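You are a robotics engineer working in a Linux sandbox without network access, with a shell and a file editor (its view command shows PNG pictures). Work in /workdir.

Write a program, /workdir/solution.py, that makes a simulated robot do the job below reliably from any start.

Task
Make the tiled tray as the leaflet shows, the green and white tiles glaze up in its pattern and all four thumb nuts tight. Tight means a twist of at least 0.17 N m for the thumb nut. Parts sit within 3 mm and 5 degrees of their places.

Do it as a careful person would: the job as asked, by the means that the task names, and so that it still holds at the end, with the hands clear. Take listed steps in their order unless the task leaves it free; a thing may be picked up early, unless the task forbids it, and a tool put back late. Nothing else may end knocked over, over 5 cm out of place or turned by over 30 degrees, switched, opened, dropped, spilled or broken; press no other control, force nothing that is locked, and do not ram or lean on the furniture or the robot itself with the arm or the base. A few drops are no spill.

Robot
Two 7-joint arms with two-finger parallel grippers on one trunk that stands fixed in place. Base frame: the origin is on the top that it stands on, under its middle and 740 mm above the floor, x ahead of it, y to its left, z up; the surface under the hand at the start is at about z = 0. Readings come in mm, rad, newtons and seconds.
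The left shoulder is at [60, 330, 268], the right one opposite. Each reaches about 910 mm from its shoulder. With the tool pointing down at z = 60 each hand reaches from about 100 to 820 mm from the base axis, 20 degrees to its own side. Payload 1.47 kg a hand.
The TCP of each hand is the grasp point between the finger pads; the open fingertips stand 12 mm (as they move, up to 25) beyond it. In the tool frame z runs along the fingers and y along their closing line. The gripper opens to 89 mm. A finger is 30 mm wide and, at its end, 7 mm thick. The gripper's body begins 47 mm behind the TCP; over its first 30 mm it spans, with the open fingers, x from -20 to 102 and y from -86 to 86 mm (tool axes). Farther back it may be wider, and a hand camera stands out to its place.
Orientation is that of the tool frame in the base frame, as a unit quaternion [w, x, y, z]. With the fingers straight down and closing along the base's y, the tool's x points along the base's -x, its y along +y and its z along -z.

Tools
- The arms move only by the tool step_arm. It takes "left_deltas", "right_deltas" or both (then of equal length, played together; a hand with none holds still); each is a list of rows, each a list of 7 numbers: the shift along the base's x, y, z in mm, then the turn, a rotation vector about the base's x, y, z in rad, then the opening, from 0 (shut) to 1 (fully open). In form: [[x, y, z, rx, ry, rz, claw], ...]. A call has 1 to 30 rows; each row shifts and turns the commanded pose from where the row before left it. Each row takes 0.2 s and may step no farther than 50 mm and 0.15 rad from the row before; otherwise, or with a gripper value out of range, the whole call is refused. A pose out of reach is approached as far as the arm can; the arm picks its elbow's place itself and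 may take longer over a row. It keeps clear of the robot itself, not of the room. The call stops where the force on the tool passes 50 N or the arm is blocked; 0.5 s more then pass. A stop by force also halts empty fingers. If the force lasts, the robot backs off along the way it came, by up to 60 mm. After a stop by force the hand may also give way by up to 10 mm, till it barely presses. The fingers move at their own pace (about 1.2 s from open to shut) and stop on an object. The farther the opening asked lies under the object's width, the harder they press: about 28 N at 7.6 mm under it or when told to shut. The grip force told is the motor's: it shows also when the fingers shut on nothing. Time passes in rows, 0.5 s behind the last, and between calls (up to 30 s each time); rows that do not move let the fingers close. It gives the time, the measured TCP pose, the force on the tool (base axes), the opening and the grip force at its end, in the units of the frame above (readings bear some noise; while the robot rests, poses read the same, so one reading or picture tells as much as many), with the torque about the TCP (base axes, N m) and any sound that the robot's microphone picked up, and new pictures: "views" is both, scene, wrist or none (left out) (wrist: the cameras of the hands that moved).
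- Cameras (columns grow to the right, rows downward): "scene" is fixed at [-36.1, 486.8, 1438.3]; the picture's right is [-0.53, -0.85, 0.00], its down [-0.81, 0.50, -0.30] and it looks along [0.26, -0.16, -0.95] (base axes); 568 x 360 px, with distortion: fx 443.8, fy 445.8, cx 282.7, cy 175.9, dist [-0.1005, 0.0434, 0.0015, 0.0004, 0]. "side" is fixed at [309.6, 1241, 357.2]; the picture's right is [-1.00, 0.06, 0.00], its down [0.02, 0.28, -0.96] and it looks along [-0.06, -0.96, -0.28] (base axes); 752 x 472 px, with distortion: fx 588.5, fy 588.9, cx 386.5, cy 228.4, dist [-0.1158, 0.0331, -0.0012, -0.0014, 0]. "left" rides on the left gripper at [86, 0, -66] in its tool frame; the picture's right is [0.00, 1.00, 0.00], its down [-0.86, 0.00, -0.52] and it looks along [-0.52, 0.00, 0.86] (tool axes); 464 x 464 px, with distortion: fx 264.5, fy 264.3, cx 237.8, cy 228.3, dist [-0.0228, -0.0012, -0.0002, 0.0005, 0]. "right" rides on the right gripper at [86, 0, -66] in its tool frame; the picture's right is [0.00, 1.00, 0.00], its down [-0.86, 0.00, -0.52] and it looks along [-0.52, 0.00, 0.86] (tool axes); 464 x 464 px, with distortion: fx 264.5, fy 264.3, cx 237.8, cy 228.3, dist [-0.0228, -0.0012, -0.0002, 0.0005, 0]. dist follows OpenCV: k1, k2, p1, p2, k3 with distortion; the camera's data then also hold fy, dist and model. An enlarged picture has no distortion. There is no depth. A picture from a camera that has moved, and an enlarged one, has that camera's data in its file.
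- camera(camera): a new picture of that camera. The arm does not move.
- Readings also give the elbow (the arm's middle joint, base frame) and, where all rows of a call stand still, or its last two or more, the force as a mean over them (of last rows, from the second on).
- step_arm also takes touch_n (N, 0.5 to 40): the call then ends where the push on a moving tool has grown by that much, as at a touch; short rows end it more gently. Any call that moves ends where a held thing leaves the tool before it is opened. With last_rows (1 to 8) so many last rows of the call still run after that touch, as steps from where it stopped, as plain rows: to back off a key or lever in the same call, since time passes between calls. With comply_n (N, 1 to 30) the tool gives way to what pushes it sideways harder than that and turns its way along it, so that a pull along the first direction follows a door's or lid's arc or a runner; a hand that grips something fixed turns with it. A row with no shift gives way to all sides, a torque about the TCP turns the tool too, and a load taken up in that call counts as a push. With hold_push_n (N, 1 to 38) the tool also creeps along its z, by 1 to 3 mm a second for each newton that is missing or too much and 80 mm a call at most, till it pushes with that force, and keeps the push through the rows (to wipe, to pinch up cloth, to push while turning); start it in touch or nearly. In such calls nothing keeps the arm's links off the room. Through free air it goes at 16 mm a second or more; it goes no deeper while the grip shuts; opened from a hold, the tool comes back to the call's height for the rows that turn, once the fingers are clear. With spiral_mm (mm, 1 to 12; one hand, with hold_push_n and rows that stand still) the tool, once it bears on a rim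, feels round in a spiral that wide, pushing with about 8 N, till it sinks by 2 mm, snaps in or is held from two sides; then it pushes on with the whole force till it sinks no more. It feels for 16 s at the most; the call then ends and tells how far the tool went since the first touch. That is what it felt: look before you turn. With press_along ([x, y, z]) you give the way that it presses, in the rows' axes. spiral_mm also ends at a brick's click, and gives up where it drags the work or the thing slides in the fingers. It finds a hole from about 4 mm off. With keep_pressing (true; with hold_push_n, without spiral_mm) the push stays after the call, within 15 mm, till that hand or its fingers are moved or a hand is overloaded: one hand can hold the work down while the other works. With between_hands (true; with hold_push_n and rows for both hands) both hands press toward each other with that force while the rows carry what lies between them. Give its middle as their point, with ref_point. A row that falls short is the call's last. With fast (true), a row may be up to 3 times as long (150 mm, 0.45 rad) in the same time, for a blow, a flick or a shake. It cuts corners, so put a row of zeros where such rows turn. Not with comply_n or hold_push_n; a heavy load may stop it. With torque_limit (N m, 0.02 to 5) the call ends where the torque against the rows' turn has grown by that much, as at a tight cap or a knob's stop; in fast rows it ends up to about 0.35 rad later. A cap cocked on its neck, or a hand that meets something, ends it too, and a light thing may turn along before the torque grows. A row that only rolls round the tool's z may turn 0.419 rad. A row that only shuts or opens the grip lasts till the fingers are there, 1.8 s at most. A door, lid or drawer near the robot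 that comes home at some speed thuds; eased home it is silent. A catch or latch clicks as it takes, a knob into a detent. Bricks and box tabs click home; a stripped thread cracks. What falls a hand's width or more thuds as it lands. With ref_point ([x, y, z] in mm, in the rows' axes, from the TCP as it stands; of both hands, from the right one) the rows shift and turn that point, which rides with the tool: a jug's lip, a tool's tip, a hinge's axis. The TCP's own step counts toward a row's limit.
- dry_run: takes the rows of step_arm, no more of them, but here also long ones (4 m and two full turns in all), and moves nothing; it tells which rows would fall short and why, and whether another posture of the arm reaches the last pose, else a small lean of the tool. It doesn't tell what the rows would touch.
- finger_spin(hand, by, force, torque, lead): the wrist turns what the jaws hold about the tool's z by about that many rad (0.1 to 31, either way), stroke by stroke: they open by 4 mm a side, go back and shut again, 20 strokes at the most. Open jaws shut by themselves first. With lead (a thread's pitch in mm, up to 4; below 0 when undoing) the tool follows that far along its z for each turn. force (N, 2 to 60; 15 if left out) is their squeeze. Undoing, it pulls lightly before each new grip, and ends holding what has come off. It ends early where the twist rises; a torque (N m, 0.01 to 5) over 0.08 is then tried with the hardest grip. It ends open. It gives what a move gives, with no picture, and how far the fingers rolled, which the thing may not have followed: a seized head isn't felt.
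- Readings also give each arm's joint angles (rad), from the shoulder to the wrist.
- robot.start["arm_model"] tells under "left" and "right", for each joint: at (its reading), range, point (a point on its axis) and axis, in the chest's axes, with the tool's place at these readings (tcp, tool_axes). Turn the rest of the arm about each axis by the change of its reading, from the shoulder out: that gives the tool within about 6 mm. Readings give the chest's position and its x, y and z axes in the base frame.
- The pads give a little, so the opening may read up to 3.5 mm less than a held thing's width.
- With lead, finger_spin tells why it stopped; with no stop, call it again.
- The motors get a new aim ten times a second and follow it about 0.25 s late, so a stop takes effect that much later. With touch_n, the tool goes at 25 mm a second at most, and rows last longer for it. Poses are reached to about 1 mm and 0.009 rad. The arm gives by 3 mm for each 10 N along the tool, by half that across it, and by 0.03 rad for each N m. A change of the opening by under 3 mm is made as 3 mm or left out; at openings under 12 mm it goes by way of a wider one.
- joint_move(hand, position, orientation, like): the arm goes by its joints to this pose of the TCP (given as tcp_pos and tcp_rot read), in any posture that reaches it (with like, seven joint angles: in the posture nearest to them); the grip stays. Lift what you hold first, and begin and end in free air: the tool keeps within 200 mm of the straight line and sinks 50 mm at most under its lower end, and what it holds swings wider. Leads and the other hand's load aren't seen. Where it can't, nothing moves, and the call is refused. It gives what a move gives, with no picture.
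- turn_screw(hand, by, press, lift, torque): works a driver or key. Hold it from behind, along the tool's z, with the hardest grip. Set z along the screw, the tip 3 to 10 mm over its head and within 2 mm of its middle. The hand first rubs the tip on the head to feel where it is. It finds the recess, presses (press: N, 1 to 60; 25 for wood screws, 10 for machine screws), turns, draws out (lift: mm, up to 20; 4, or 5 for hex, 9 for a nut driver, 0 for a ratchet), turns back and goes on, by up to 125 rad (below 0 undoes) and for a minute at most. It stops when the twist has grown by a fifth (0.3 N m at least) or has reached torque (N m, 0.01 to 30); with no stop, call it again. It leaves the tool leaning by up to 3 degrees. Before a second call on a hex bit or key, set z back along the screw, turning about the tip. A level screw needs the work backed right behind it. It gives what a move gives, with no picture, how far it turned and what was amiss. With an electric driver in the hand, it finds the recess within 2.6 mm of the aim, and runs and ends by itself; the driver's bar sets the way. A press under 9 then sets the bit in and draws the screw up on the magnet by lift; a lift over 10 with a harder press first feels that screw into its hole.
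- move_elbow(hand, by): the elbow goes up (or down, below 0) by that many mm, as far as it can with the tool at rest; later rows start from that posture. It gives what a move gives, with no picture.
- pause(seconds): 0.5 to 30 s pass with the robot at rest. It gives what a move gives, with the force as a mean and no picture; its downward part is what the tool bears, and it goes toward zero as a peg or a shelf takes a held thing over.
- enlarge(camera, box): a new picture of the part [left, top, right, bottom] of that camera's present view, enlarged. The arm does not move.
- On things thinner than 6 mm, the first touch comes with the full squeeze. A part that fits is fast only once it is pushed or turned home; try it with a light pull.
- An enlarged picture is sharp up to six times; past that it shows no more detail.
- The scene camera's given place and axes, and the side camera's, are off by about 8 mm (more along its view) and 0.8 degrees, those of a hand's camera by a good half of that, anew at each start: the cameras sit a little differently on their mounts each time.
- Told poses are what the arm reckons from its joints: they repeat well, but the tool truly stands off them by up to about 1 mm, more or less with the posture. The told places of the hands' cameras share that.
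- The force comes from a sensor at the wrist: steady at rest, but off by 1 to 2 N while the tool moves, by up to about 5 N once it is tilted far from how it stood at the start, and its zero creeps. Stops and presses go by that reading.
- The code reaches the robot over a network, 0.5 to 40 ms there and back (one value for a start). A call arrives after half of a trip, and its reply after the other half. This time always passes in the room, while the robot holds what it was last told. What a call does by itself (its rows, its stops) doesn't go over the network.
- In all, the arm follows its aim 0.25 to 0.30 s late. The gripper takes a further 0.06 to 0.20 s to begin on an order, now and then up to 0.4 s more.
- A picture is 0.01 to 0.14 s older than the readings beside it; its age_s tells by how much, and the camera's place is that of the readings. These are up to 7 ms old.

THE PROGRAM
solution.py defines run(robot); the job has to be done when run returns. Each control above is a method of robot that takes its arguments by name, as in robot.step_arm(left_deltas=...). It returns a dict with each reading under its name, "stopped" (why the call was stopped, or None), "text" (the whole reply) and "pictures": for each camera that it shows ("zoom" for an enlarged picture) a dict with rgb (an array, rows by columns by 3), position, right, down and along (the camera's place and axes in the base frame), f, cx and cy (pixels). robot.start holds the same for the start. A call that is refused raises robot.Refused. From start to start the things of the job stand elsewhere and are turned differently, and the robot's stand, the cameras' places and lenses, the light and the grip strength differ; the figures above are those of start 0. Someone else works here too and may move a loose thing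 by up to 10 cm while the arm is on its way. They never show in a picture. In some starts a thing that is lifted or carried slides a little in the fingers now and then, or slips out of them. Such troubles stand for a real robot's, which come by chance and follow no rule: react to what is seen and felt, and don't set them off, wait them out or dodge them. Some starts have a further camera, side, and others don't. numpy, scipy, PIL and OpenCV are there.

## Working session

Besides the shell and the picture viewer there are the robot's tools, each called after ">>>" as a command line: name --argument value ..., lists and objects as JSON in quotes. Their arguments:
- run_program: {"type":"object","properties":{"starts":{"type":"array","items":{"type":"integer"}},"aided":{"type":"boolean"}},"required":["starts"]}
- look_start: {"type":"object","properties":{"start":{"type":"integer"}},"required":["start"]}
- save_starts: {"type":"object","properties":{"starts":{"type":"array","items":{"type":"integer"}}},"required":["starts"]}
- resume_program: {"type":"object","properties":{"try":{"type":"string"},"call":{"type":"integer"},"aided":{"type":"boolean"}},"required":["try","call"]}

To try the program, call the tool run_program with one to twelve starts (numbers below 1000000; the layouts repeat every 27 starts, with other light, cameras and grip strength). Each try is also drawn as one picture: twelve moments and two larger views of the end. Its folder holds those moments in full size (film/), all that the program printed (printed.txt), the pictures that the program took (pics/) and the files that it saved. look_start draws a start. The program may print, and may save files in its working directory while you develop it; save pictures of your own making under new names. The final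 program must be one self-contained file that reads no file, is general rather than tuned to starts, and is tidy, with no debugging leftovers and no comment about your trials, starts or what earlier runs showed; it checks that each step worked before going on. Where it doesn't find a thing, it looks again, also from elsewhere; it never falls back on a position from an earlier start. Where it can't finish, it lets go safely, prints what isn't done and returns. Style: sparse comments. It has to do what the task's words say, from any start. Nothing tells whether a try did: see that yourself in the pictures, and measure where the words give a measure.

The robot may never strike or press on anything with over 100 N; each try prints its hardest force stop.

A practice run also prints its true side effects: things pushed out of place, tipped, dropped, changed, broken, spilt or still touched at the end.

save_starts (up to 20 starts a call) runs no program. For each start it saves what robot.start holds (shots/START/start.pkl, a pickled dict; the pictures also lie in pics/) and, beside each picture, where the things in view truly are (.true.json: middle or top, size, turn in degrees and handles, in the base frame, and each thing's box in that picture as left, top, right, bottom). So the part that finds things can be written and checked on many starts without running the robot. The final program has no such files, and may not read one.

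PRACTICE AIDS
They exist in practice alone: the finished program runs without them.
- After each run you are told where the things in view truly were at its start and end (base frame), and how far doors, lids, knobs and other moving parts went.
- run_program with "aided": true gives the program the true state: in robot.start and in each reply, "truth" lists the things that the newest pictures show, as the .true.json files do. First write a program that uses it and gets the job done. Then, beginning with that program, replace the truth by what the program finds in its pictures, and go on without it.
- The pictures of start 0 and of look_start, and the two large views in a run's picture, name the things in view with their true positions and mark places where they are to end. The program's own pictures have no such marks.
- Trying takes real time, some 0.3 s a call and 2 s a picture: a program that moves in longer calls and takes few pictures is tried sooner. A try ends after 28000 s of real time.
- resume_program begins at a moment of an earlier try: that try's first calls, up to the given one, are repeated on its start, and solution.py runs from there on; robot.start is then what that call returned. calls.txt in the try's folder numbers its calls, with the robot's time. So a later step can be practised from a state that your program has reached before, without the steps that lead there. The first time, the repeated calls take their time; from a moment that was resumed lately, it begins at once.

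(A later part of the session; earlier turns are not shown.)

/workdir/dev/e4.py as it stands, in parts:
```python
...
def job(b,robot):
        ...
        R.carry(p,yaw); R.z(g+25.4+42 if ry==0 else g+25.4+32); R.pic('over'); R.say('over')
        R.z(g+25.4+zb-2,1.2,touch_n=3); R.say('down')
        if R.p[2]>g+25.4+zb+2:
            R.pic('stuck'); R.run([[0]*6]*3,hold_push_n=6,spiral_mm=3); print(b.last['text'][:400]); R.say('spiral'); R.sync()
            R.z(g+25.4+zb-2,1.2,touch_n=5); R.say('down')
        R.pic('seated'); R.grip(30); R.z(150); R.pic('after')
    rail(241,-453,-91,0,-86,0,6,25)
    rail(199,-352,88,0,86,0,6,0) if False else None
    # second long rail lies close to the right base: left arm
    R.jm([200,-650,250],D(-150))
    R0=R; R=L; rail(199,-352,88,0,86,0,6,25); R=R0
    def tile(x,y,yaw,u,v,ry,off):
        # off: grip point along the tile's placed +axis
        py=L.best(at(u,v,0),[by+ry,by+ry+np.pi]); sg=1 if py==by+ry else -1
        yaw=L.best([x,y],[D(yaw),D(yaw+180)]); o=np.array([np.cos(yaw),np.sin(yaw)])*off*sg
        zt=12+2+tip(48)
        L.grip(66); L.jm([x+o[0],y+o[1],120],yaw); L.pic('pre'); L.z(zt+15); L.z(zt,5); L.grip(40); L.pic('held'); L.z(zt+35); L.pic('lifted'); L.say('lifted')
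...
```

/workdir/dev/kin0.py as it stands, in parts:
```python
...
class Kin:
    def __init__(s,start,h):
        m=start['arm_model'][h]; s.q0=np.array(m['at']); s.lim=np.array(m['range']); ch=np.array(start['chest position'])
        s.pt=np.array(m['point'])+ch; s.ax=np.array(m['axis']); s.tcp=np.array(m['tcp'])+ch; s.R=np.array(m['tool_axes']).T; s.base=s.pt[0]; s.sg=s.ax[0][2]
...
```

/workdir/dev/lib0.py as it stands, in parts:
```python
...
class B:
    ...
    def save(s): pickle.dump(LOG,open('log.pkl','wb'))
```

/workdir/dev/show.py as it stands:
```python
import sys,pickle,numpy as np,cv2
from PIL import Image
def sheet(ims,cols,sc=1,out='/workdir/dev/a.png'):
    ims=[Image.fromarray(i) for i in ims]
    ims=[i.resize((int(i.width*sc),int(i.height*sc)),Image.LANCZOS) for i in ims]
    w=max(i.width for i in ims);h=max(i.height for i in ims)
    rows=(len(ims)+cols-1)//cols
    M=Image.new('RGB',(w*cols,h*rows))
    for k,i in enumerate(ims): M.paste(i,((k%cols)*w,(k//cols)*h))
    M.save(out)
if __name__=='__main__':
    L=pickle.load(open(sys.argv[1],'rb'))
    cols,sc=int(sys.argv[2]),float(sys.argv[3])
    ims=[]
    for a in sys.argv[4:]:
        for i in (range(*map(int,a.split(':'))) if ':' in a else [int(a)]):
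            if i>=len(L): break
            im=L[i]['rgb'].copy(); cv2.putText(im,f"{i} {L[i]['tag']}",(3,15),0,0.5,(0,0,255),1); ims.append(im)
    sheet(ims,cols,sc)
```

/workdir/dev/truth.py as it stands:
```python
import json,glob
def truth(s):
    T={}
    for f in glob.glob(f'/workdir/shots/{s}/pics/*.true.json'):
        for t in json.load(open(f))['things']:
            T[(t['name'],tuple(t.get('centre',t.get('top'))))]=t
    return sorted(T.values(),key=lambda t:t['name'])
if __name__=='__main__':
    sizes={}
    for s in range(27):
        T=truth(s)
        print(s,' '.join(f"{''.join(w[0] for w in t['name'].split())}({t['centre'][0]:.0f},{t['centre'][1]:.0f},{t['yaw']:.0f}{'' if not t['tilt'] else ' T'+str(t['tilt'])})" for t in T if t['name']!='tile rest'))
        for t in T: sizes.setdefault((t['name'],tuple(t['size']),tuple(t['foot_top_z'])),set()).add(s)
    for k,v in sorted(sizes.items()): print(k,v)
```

View /workdir/dev/a.png

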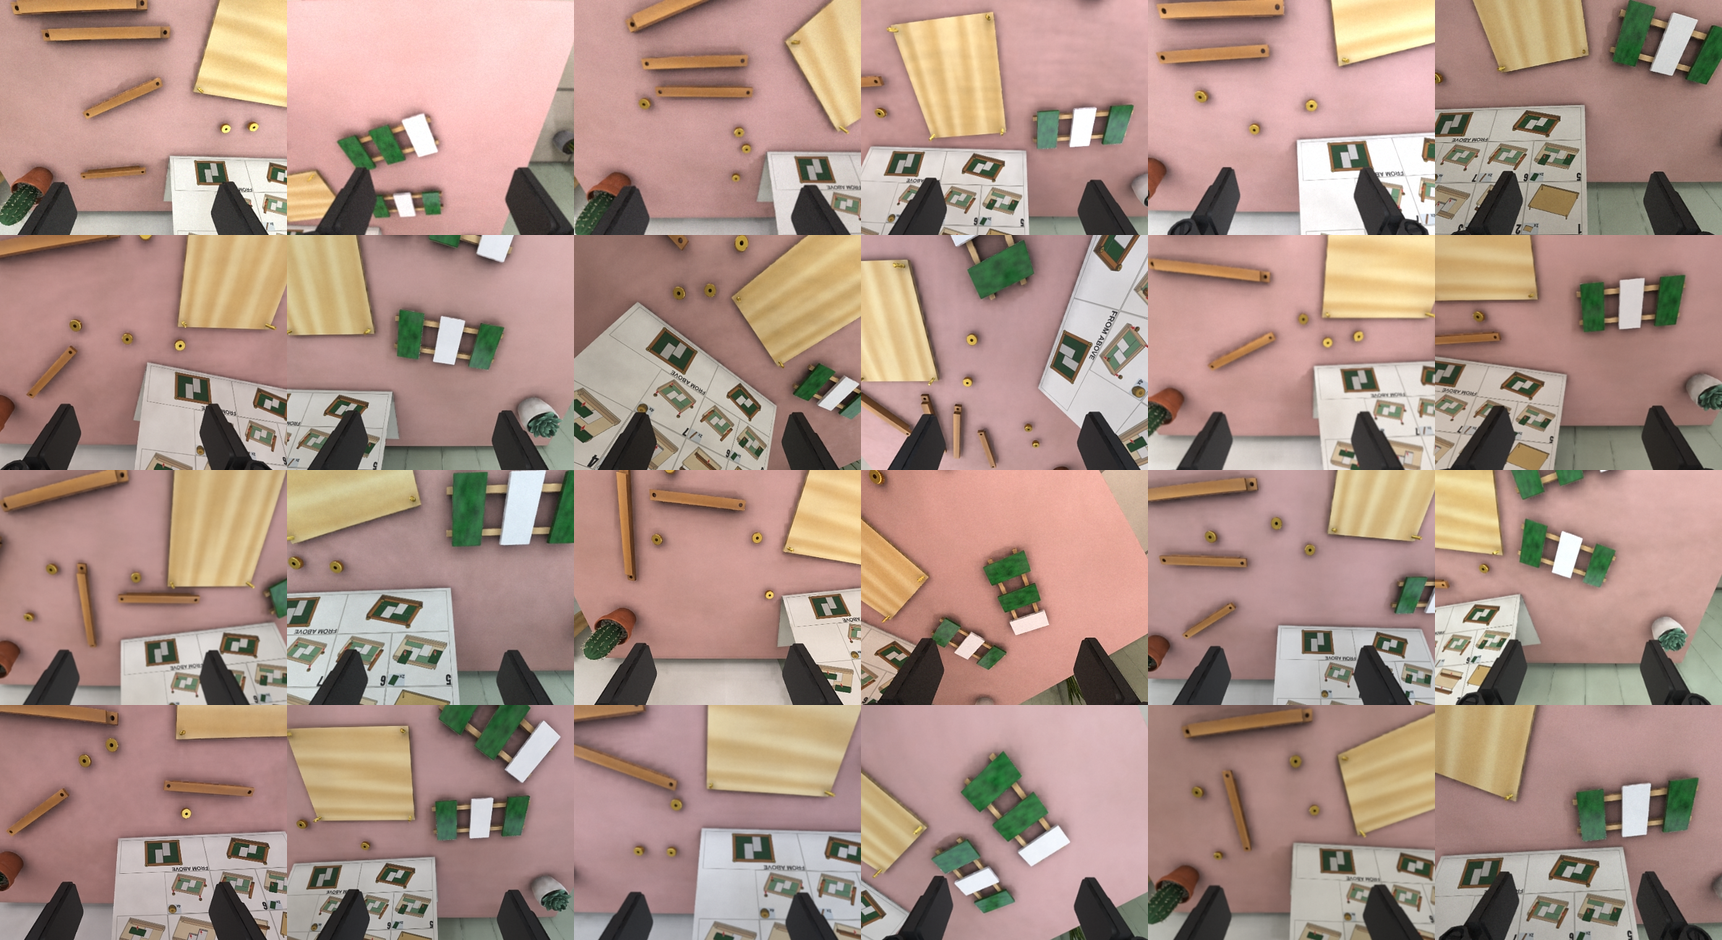

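```bash
cd /workdir; df -h . | tail -1; mkdir -p src; cat > src/a_vision.py <<'E'
"""Assembles the tiled tray: long rails, white tiles, green tiles, short rails, thumb nuts.

Lengths are in mm, angles in rad, poses are 4x4 matrices in the base frame.
A part's frame has x along its length and its origin in the middle of its underside.
"""
import itertools
from collections import namedtuple

import cv2
import numpy as np
from numpy.linalg import inv, norm
from scipy import ndimage
from scipy.spatial.transform import Rotation

PI = np.pi

# ---------------------------------------------------------------- the kit

BOARD_TOP, RAIL_TOP, STUD_TOP, REST_TOP = 10, 30, 37, 12
STUDS = [(u, v) for u in (-111, 111) for v in (-86, 86)]
NUT_RADIUS, NUT_HEIGHT, NUT_BORE = 10.8, 16, 3.3
BOXES = {
    'board': [(-120, -95, 0, 120, 95, BOARD_TOP)]
             + [(u - 3, v - 3, 0, u + 3, v + 3, STUD_TOP) for u, v in STUDS],
    'long rail': [(-120, -9, 0, 120, 9, 10), (-101.5, -9, 0, 101.5, 9, 20)],
    'short rail': [(-95, -9, 10, 95, 9, 20), (-76.5, -9, 0, 76.5, 9, 20)],
    'white tile': [(-50, -24.5, 0, 50, 24.5, 9)],
    'green tile': [(-50, -24.5, 0, 50, 24.5, 9)],
    'thumb nut': [(-11, -6, 0, 11, 6, NUT_HEIGHT), (-6, -11, 0, 6, 11, NUT_HEIGHT)],
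    'rest': [(-35, -34, 0, 35, 34, REST_TOP)],
}
KIT = {'long rail': 2, 'short rail': 2, 'white tile': 2, 'green tile': 4, 'thumb nut': 4}
OTHER, TABLE, PLY, WOOD, BRASS, GREEN, WHITE, UNSEEN = range(8)
MATERIAL = {'board': PLY, 'rest': PLY, 'long rail': WOOD, 'short rail': WOOD,
            'white tile': WHITE, 'green tile': GREEN, 'thumb nut': BRASS}
ROUNDING = {PLY: 0.6, WOOD: 0.6, WHITE: 1.2, GREEN: 1.2, BRASS: 1.5}


# ---------------------------------------------------------------- geometry

def pose(x=0.0, y=0.0, z=0.0, yaw=0.0):
    c, s = np.cos(yaw), np.sin(yaw)
    return np.array([[c, -s, 0, x], [s, c, 0, y], [0, 0, 1, z], [0, 0, 0, 1.0]])


def twist(six):
    T = np.eye(4)
    T[:3, :3] = cv2.Rodrigues(np.array(six[3:6], float))[0]
    T[:3, 3] = six[:3]
    return T


def apply(T, points):
    return np.asarray(points, float) @ T[:3, :3].T + T[:3, 3]


def yaw_of(T):
    return np.arctan2(-T[0, 1], T[1, 1])


def wrap(angle, period=2 * PI):
    return (angle + period / 2) % period - period / 2


def unit(vectors):
    return vectors / np.maximum(norm(vectors, axis=-1, keepdims=True), 1e-9)


def difference(a, b):
    """Shift and rotation vector, in base axes, that lead from pose a to pose b."""
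    turn = Rotation.from_matrix(b[:3, :3] @ a[:3, :3].T).as_rotvec()
    return np.r_[b[:3, 3] - a[:3, 3], turn]


def advanced(T, six):
    out = twist(six)
    out[:3, :3] = out[:3, :3] @ T[:3, :3]
    out[:3, 3] += T[:3, 3]
    return out


def box_points(boxes, step):
    """Points that fill the boxes, their corners included."""
    grids = [np.meshgrid(*[np.linspace(b[i], b[i + 3], int((b[i + 3] - b[i]) / step) + 2) for i in range(3)])
             for b in boxes]
    return np.vstack([np.stack(grid, -1).reshape(-1, 3) for grid in grids])


def tip_reach(opening):
    """How far the fingertips stand beyond the TCP; the fingers swing on links."""
    return np.sqrt(55 ** 2 - (opening / 2 - 8.9) ** 2) - 29.6


def finger_boxes(opening):
    y, z = opening / 2, tip_reach(opening)
    one = [(-15, y, z - 17, 15, y + 7, z), (-16, y, z - 42, 16, y + 13, z - 17),
           (-19, y + 2, z - 60, 19, y + 27, z - 38), (-19, min(y + 2, 14), -72, 19, y + 42, z - 54)]
    return one + [(a, -e, c, d, -b, f) for a, b, c, d, e, f in one]


class Part:
    def __init__(self, kind, T):
        self.kind, self.T = kind, T
        self.material = MATERIAL[kind]
        self.boxes = np.array(BOXES[kind], float)
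        self.body = self.boxes[:1] if kind == 'board' else self.boxes
        self.size = self.body[:, 3:].max(0) - self.body[:, :3].min(0)

    @property
    def centre(self):
        return apply(self.T, [0, 0, self.size[2] / 2])

    def points(self, step):
        return apply(self.T, box_points(self.body, step))

    def distance(self, points):
        """Signed distance of points from the part."""
        p = apply(inv(self.T), points)[..., None, :]
        d = np.maximum(self.boxes[:, :3] - p, p - self.boxes[:, 3:])
        return (norm(np.maximum(d, 0), axis=-1) + np.minimum(d.max(-1), 0)).min(-1)

    def hit(self, eye, points):
        """Where the rays from the eye enter the part: 1 at the points, inf for a miss."""
        back = inv(self.T)
        origin = apply(back, eye)
        ray = (apply(back, points) - origin)[:, None] + 1e-9
        a, b = (self.boxes[:, :3] - origin) / ray, (self.boxes[:, 3:] - origin) / ray
        near, far = np.minimum(a, b).max(-1), np.maximum(a, b).min(-1)
        return np.where(near < far, near, np.inf).min(-1)

    def outline(self, eye):
        """Points of the silhouette in the part's frame, with tangents and outward normals."""
        eye, r = apply(inv(self.T), eye), ROUNDING[self.material]
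        rows = []
        if self.material == BRASS:
            a = np.arange(48) * PI / 24
            radial = np.c_[np.cos(a), np.sin(a), 0 * a]
            for z, side in ((r, -1), (NUT_HEIGHT - r, 1)):
                p = radial * (NUT_RADIUS - r) + [0, 0, z]
                on = (((eye - p) * radial).sum(1) > 0) != (side * (eye[2] - z) > 0)
                rows.append(np.c_[p, np.cross([0, 0, 1], radial), radial + [0, 0, side]][on])
        else:
            for box, a in itertools.product(self.body, range(3)):
                ends, b, c = {-1: box[:3] + r, 1: box[3:] - r}, (a + 1) % 3, (a + 2) % 3
                n = int(5 + (box[a + 3] - box[a]) / 5)
                for sb, sc in itertools.product((-1, 1), repeat=2):
                    if (sb * (eye[b] - ends[sb][b]) > 0) != (sc * (eye[c] - ends[sc][c]) > 0):
                        edge = np.zeros((n, 9))
                        edge[:, a] = np.linspace(ends[-1][a] + 1.5, ends[1][a] - 1.5, n)
                        edge[:, [b, c, 3 + a, 6 + b, 6 + c]] = ends[sb][b], ends[sc][c], 1, sb, sc
                        rows.append(edge[1::3] if a == 2 else edge)
        p, tangent, away = np.split(np.vstack(rows), 3, axis=1)
        out = unit(np.cross(tangent, p - eye))
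        out *= np.sign((out * away).sum(1, keepdims=True))
        return p + r * out, tangent, out


# ---------------------------------------------------------------- pictures

def chroma(rgb):
    """Log ratios red to green and green to blue, and log brightness."""
    log = np.log(rgb + 8)
    return np.stack([log[..., 0] - log[..., 1], log[..., 1] - log[..., 2], log[..., 1]], -1)


def table_colour(colours, last):
    a, b, light = np.moveaxis(colours, -1, 0)
    if last is None:
        pink = (a > 0.08) & (a < 0.45) & (abs(b) < 0.2) & (a - b > 0.05)
    else:
        pink = np.hypot(a - last[0], b - last[1]) < 0.08
    pink &= light > 4.2
    if pink.mean() > 0.08:
        return np.median(colours[pink], 0)
    return np.array([0.23, 0.03, 5.0]) if last is None else last


def materials(colours):
    """The material of each pixel, from its colour relative to the table's."""
    a, b, light = np.moveaxis(colours, -1, 0)
    return np.select(
        [(a < -0.33) & (b > 0.02),
         (b > 0.57) | ((b > 0.46) & (a < -0.02)),
         (b > 0.13) & (a < 0.3) & (a > 0.22 * b - 0.07),
         (b > 0.13) & (a < 0.3),
         (a < -0.125) & (light > -0.25),
         (abs(a) < 0.125) & (b > -0.13) & (light > -1.1)],
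        [GREEN, BRASS, WOOD, PLY, WHITE, TABLE], OTHER).astype(np.uint8)


def camera_pose(picture):
    u, _, v = np.linalg.svd(np.array([picture[k] for k in ('right', 'down', 'along')], float).T)
    T = pose(*picture['position'])
    T[:3, :3] = u @ v
    return T


class View:
    def __init__(self, picture, error=np.eye(4), table=None):
        self.told = camera_pose(picture)
        self.T = self.told @ error
        self.focal = np.array([picture['f'], picture.get('fy', picture['f'])])
        self.middle = np.array([picture['cx'], picture['cy']]) - 0.5
        self.lens = picture.get('dist', np.zeros(5))
        self.rgb = cv2.GaussianBlur(np.asarray(picture['rgb'], np.float32), (0, 0), 0.6)
        colours = chroma(self.rgb)
        self.table = table_colour(colours, table)
        self.labels = materials(colours - self.table)
        self.labels[[0, 1, -2, -1]] = self.labels[:, [0, 1, -2, -1]] = UNSEEN
        self.tool, self.load = None, None

    @property
    def eye(self):
        return self.T[:3, 3]

    def hide_fingers(self, opening, margin):
        for box in finger_boxes(opening):
            corners = box_points([box + np.repeat([-margin, margin], 3)], 1000)
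            hull = cv2.convexHull(self.project(apply(self.tool, corners)).round().astype(np.int32))
            cv2.fillConvexPoly(self.labels, hull, UNSEEN)

    def project(self, points):
        q = (np.asarray(points) - self.eye) @ self.T[:3, :3]
        depth = np.maximum(q[..., 2], 1.0)
        x, y = q[..., 0] / depth, q[..., 1] / depth
        r2 = np.minimum(x * x + y * y, 2.5)
        k1, k2, p1, p2, k3 = self.lens
        gain = 1 + r2 * (k1 + r2 * (k2 + r2 * k3)) + 2 * (p1 * y.clip(-2, 2) + p2 * x.clip(-2, 2))
        return np.stack([x * gain + p2 * r2, y * gain + p1 * r2], -1) * self.focal + self.middle

    def label(self, pixels):
        at = np.rint(np.clip(pixels, 0, np.array(self.labels.shape[::-1]) - 1)).astype(int)
        return self.labels[at[..., 1], at[..., 0]]

    def label_at(self, points):
        return self.label(self.project(points))


def likeness(labels, material):
    """1 where the labels show that material, less for those that it is mistaken for."""
    table = np.zeros(UNSEEN + 1)
    table[material] = 1
    for other, value in {BRASS: {WOOD: 0.7, PLY: 0.5}, WOOD: {BRASS: 0.8, PLY: 0.4},
                         PLY: {WOOD: 0.6, BRASS: 0.6, WHITE: 0.5}, GREEN: {WHITE: 0.3}}.get(material, {}).items():
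        table[other] = value
    return table[labels]


# ---------------------------------------------------------------- fitting shapes to edges

Edges = namedtuple('Edges', 'view points pixels normals found weights tangents share')
Fit = namedtuple('Fit', 'support share spread')


def find_edges(view, part, others, reach):
    """Looks across the part's visible silhouette, reach mm to either side, for its edge."""
    local, tangent, out = part.outline(view.eye)
    points, beside = apply(part.T, local), apply(part.T, local + 0.9 * out)
    pixels = view.project(points)
    along = unit(view.project(apply(part.T, local + 0.2 * tangent)) - pixels)
    normals = np.c_[-along[:, 1], along[:, 0]]
    scale = ((view.project(beside) - pixels) * normals).sum(1) / 0.9
    normals *= np.sign(scale)[:, None]
    visible = (view.label(pixels + 3 * normals) != UNSEEN) & (view.label(pixels - 3 * normals) != UNSEEN)
    real = np.isinf(part.hit(view.eye, beside)) | (part.material == BRASS)
    for other in others:
        if other is not part and other.kind != 'rest':
            depth = other.hit(view.eye, beside)
            visible &= depth > (1.25 if other.material == part.material else 0.997)
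    keep = visible & real
    points, pixels, along, normals = points[keep], pixels[keep], along[keep], normals[keep]
    share = keep.sum() / max(real.sum(), 1)
    if not keep.any():
        return Edges(view, points, pixels, normals, keep[keep], scale[keep], tangent[keep], share)

    span = np.clip(reach * abs(scale[keep]), 2.5, 60)[:, None]
    offsets = np.arange(-int(2 * span.max()) - 10, int(2 * span.max()) + 11) / 2
    line = pixels[:, None] + offsets[:, None] * normals[:, None]
    profile = sum(cv2.remap(view.rgb, (line + k * along[:, None]).astype(np.float32), None, cv2.INTER_LINEAR,
                            borderMode=cv2.BORDER_REPLICATE) for k in (-1, 0, 1)) / 3
    labels = view.label(line)
    like = ndimage.uniform_filter1d(likeness(labels, part.material), 7, axis=1)
    inner, outer = like[:, 5:-15], like[:, 15:-5]
    colours = chroma(profile) * [1.5, 1.5, 0.8]
    step = norm(colours[:, 7:-13] - colours[:, 13:-7], axis=2)
    offsets = offsets[10:-10]
    score = step / (step + 0.3) * (0.15 + inner) * (1.15 - outer) * (1 - 0.4 * (offsets / span) ** 2)
    hidden = ndimage.maximum_filter1d(labels, 9, axis=1)[:, 10:-10] == UNSEEN
    score[(abs(offsets) > span) | hidden] = 0
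    best, rows = score.argmax(1), np.arange(len(points))

    window = profile[rows[:, None], best[:, None] + np.arange(5, 16)]
    slope = np.einsum('ijk,ik->ij', np.diff(window, axis=1), window[:, -1] - window[:, 0]).clip(0) ** 2
    fine = slope @ (np.arange(10) / 2 - 2.25) / np.maximum(slope.sum(1), 1e-6)
    found = (score[rows, best] > 0.07) & (step[rows, best] > 0.1)
    weights = np.where(points[:, 2] > part.centre[2], 1.0, 0.4)
    return Edges(view, points, pixels + (offsets[best] + fine)[:, None] * normals, normals,
                 found, weights, tangent[keep], share)


def misfit(edges, motion=np.eye(4)):
    return np.concatenate([((e.view.project(apply(motion, e.points)) - e.pixels) * e.normals).sum(1)
                           for e in edges])


def solve(residual, x, sigma, edges, reach):
    """Robust Gauss-Newton with a prior around zero; gives x and its covariance."""
    trust = np.concatenate([e.found * e.weights for e in edges])
    prior = np.diag(1 / sigma ** 2)
    for scale in np.geomspace(max(2 * reach, 1), max(reach / 4, 0.6), 4):
        r = residual(x)
        jacobian = np.stack([(residual(x + d) - r) / 1e-5 for d in np.eye(len(x)) * 1e-5], 1)
        step = np.zeros(len(x))
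        for _ in range(4):
            weighted = jacobian.T * trust / (1 + ((r + jacobian @ step) / (2 * scale)) ** 2) ** 2
            covariance = inv(weighted @ jacobian + prior)
            step = -covariance @ (weighted @ r + prior @ x)
        x = x + step
    return x, covariance


def reaches(first):
    return [r for r in (24, 12, 6, 3) if r <= first] + [1.2, 1.2]


def fit(views, parts, others, sigma, reach):
    """Moves the parts as one body onto their edges; sigma is its freedom in the first part's axes."""
    frame = parts[0].T @ pose(z=parts[0].size[2] / 2)
    back, before = inv(frame), [p.T for p in parts]
    x, sigma = np.zeros(6), np.array(sigma, float)
    for r in reaches(reach):
        undo = frame @ inv(twist(x)) @ back
        edges = [find_edges(v, p, [*parts, *others, *([v.load] if v.load else [])], r)
                 for v in views for p in parts]
        x, covariance = solve(lambda y: misfit(edges, frame @ twist(y) @ back @ undo), x, sigma, edges, r)
        for p, T in zip(parts, before):
            p.T = frame @ twist(x) @ back @ T
    slack = np.concatenate([np.maximum(1.3, 0.6 * e.view.focal[0] / norm(e.points - e.view.eye, axis=1))
                            for e in edges])
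    good = np.concatenate([e.found for e in edges]) & (abs(misfit(edges, frame @ twist(x) @ back @ undo)) < slack)
    tangents = abs(np.vstack([e.tangents for e in edges]))
    groups = [tangents[:, 0] > 0.7, tangents[:, 1] > 0.7] if len(parts) == 1 else [tangents[:, 2] < 0.7]
    support = min([good[g].mean() for g in groups if g.sum() > 3], default=0.0)
    return Fit(support, np.mean([e.share for e in edges]), np.sqrt(covariance.diagonal()[:2].max()))


def fit_mount(views, board):
    """Finds how a hand camera truly sits on its mount, from several views of the board."""
    start, x = board.T, np.zeros(9)
    sigma = np.array([8, 8, 8, 0.012, 0.012, 0.012, 30, 30, 0.2])

    def place(y):
        for v in views:
            v.T = v.told @ twist(y)
        return start @ pose(y[6], y[7], 0, y[8])

    for r in [24] + reaches(24):
        undo = inv(board.T)
        edges = [find_edges(v, board, [], r) for v in views]
        x, _ = solve(lambda y: misfit(edges, place(y) @ undo), x, sigma, edges, r)
        board.T = place(x)
    support = min(np.sum(e.found & (abs(misfit([e], board.T @ undo)) < 1.0)) / max(len(e.found), 30) for e in edges)
    return twist(x), support


def colour_match(view, part, others):
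    """How well the part's inside has its colour, and how much of its surroundings is table."""
    grid = box_points([np.r_[-0.36 * part.size[:2], 0, 0.36 * part.size[:2], 0]], 6)
    points = apply(part.T, grid + [0, 0, part.size[2] * 0.7])
    labels = view.label_at(points)
    seen = labels != UNSEEN
    for other in others:
        if other is not part and other.kind != 'rest':
            seen &= other.hit(view.eye, points) > 0.98
    local, _, out = part.outline(view.eye)
    around = view.label_at(apply(part.T, local + 7 * out))
    inside = likeness(labels[seen], part.material).sum() / max(seen.sum(), 1)
    return inside, np.sum(around == TABLE) / max(np.sum(around != UNSEEN), 1)


def lying(z_play=0.5):
    return [15, 15, z_play, 0.002, 0.002, 0.2]


def blobs(view, labels, heights, step=2.0):
    """Rectangles (pose, length, width) round the places that show those labels at all the heights."""
    radius = min(1.5 * view.eye[2], 520)
    axis = np.arange(-radius, radius, step)
    x, y = np.meshgrid(axis + view.eye[0], axis + view.eye[1])
    mask = np.all([np.isin(view.label_at(np.dstack([x, y, 0 * x + z])), labels) for z in heights], 0)
    mask = cv2.morphologyEx(ndimage.binary_fill_holes(mask).astype(np.uint8), cv2.MORPH_OPEN, np.ones((3, 3)))
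    for contour in cv2.findContours(mask, cv2.RETR_EXTERNAL, cv2.CHAIN_APPROX_NONE)[0]:
        (cx, cy), (a, b), angle = cv2.minAreaRect(contour)
        yaw = np.radians(angle if a > b else angle + 90)
        yield pose(x[0, 0] + cx * step, y[0, 0] + cy * step, 0, yaw), (max(a, b) + 1) * step, (min(a, b) + 1) * step


def candidates(view):
    for T, length, width in blobs(view, (WOOD, BRASS), (5, 10, 15)):
        if 150 < length < 275 and 10 < width < 38:
            yield [Part(kind, T) for kind in ('long rail', 'short rail')]
    for T, length, width in blobs(view, (WOOD, BRASS, PLY), (9,)):
        if length < 48 and 16 < width < 32:
            yield [Part('thumb nut', T)]
    for kind in ('white tile', 'green tile'):
        for T, length, width in blobs(view, (MATERIAL[kind],), (REST_TOP + 4, REST_TOP + 8)):
            if 80 < length < 122 and 36 < width < 68:
                yield [Part(kind, T @ pose(z=REST_TOP))]


def lying_freedom(part):
    return lying(6 if 'tile' in part.kind else 0.5)


def discover(view, known):
    """Parts that lie flat in the picture and aren't among the known ones."""
    new = []
    for options in candidates(view):
        if any(p.kind != 'rest' and p.distance(options[0].centre) < 6 for p in known + new):
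            continue
        rated = []
        for part in options:
            result = fit([view], [part], known, lying_freedom(part), 6)
            inside, on_table = colour_match(view, part, known)
            if result.support > 0.7 and result.share > 0.7 and result.spread < 3 and inside > 0.72 and on_table > 0.4:
                rated.append((result.support + inside, part))
        if rated:
            new.append(max(rated, key=lambda item: item[0])[1])
    return new


def discover_board(view):
    for T, length, width in blobs(view, (PLY,), (BOARD_TOP,)):
        if 200 < length < 280 and 150 < width < 230:
            for turn in (0, PI / 2):
                board = Part('board', T @ pose(yaw=turn))
                if fit([view], [board], [], [20, 20, 10, 0.02, 0.02, 0.2], 24).support > 0.6:
                    return Part('board', pose(*board.T[:2, 3], 0, yaw_of(board.T)))
    return None
E
cat > dev/tv.py <<'E'
import sys,pickle,time
sys.path.insert(0,'/workdir/src')
from a_vision import *
from show import sheet
np.set_printoptions(precision=2,suppress=True,linewidth=200)
PAL=np.array([[0,0,0],[200,140,150],[240,220,150],[170,100,40],[255,255,0],[0,140,0],[255,255,255],[60,60,160]],np.uint8)
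def draw(v,parts,others=(),sc=2,lab=False):
    im=cv2.resize(PAL[v.labels] if lab else v.rgb.clip(0,255).astype(np.uint8),None,fx=sc,fy=sc,interpolation=cv2.INTER_CUBIC)
    for p in parts:
        e=find_edges(v,p,[*parts,*others,*([v.load] if v.load else [])],1.2)
        if not len(e.points): continue
        r=misfit([e])
        for q,f,rr in zip(v.project(e.points),e.found,r):
            cv2.circle(im,tuple(int(a) for a in ((q+.5)*sc*4-2)),5,(0,0,255) if f and abs(rr)<1.3 else (255,0,0),-1,cv2.LINE_AA,2)
    return im
def six(T): return np.r_[T[:3,3],np.degrees(Rotation.from_matrix(T[:3,:3]).as_euler('xyz'))]
a=np.arcsin(.5175); C0=np.eye(4);C0[:3,:3]=np.array([[0,1,0],[-np.cos(a),0,-np.sin(a)],[-np.sin(a),0,np.cos(a)]]).T
def mk(p,E=np.eye(4),m=1.0):
    v=View(p,E);C=C0.copy();C[:3,3]=[87.2,-.3,-67.5] if p['hand']=='left' else [85.9,.7,-67.2]
    v.tool=v.told@inv(C);v.hide_fingers(p['opening'],m);return v
E
cat > dev/t1.py <<'E'
from tv import *
from truth import truth
L=pickle.load(open('../runs/005_start13/log.pkl','rb'))
V=[mk(L[i],m=8) for i in range(1,16,2)]
t=time.time();b=discover_board(V[0]);print(six(b.T),time.time()-t)
for sub in ([0,2,4],[1,3,7],range(8)):
    t=time.time();E,s=fit_mount([V[i] for i in sub],b);print(six(E),s,six(b.T),time.time()-t)
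np.save('E13.npy',E)
ims=[]
for i in (1,5,7,9,18,20,23):
    v=mk(L[i],E);t=time.time();P=discover(v,[b]);print(i,round(time.time()-t,2),[(p.kind,*six(p.T)[[0,1,2,5]].round(1).tolist()) for p in P])
    if i in(7,20,23): ims+=[draw(v,P+[b],sc=1.3),draw(v,[],lab=True,sc=1.3)]
sheet(ims[::2]+ims[1::2],3)
E
cd dev; python3 t1.py
```

```text
/dev/vda        252G  1.6G   80G   2% /
[ 354.85 -131.39    0.      0.      0.    103.56] 0.09170413017272949
[-1.26  0.98  6.88  0.37 -0.09 -0.12] 1.0 [ 357.41 -133.44    0.      0.      0.    103.63] 0.16008996963500977
[-1.36  0.73  6.9   0.36 -0.21  0.38] 1.0 [ 356.96 -133.72    0.      0.      0.    103.16] 0.1569538116455078
[-1.84  1.25  7.08  0.41 -0.05  0.06] 0.9148936170212766 [ 357.19 -133.57    0.      0.      0.    103.51] 0.40849971771240234
1 0.31 [('thumb nut', 520.2, -158.9, -0.0, 167.0), ('thumb nut', 423.0, -346.7, -0.0, 147.3), ('green tile', 434.7, 81.9, 8.9, -178.3)]
5 0.23 [('thumb nut', 520.3, -159.1, -0.0, 118.5), ('thumb nut', 422.4, -346.7, -0.0, 98.1)]
7 0.39 [('long rail', 198.7, -352.4, 0.0, 88.0), ('thumb nut', 520.2, -159.5, -0.0, 165.3), ('thumb nut', 511.5, -236.4, -0.0, 74.4), ('thumb nut', 422.2, -346.4, -0.0, 78.1)]
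9 0.31 [('long rail', 198.6, -351.6, -0.1, 87.9), ('thumb nut', 520.0, -159.4, -0.0, 130.1), ('thumb nut', 511.4, -236.7, -0.0, 81.9), ('thumb nut', 150.8, -337.4, -0.0, 59.8), ('thumb nut', 422.1, -347.1, -0.0, 105.0)]
18 0.04 [('thumb nut', 424.3, -345.1, -0.1, 169.3)]
20 0.12 [('long rail', 241.6, -453.9, 0.1, 88.5)]
23 0.03 []
```

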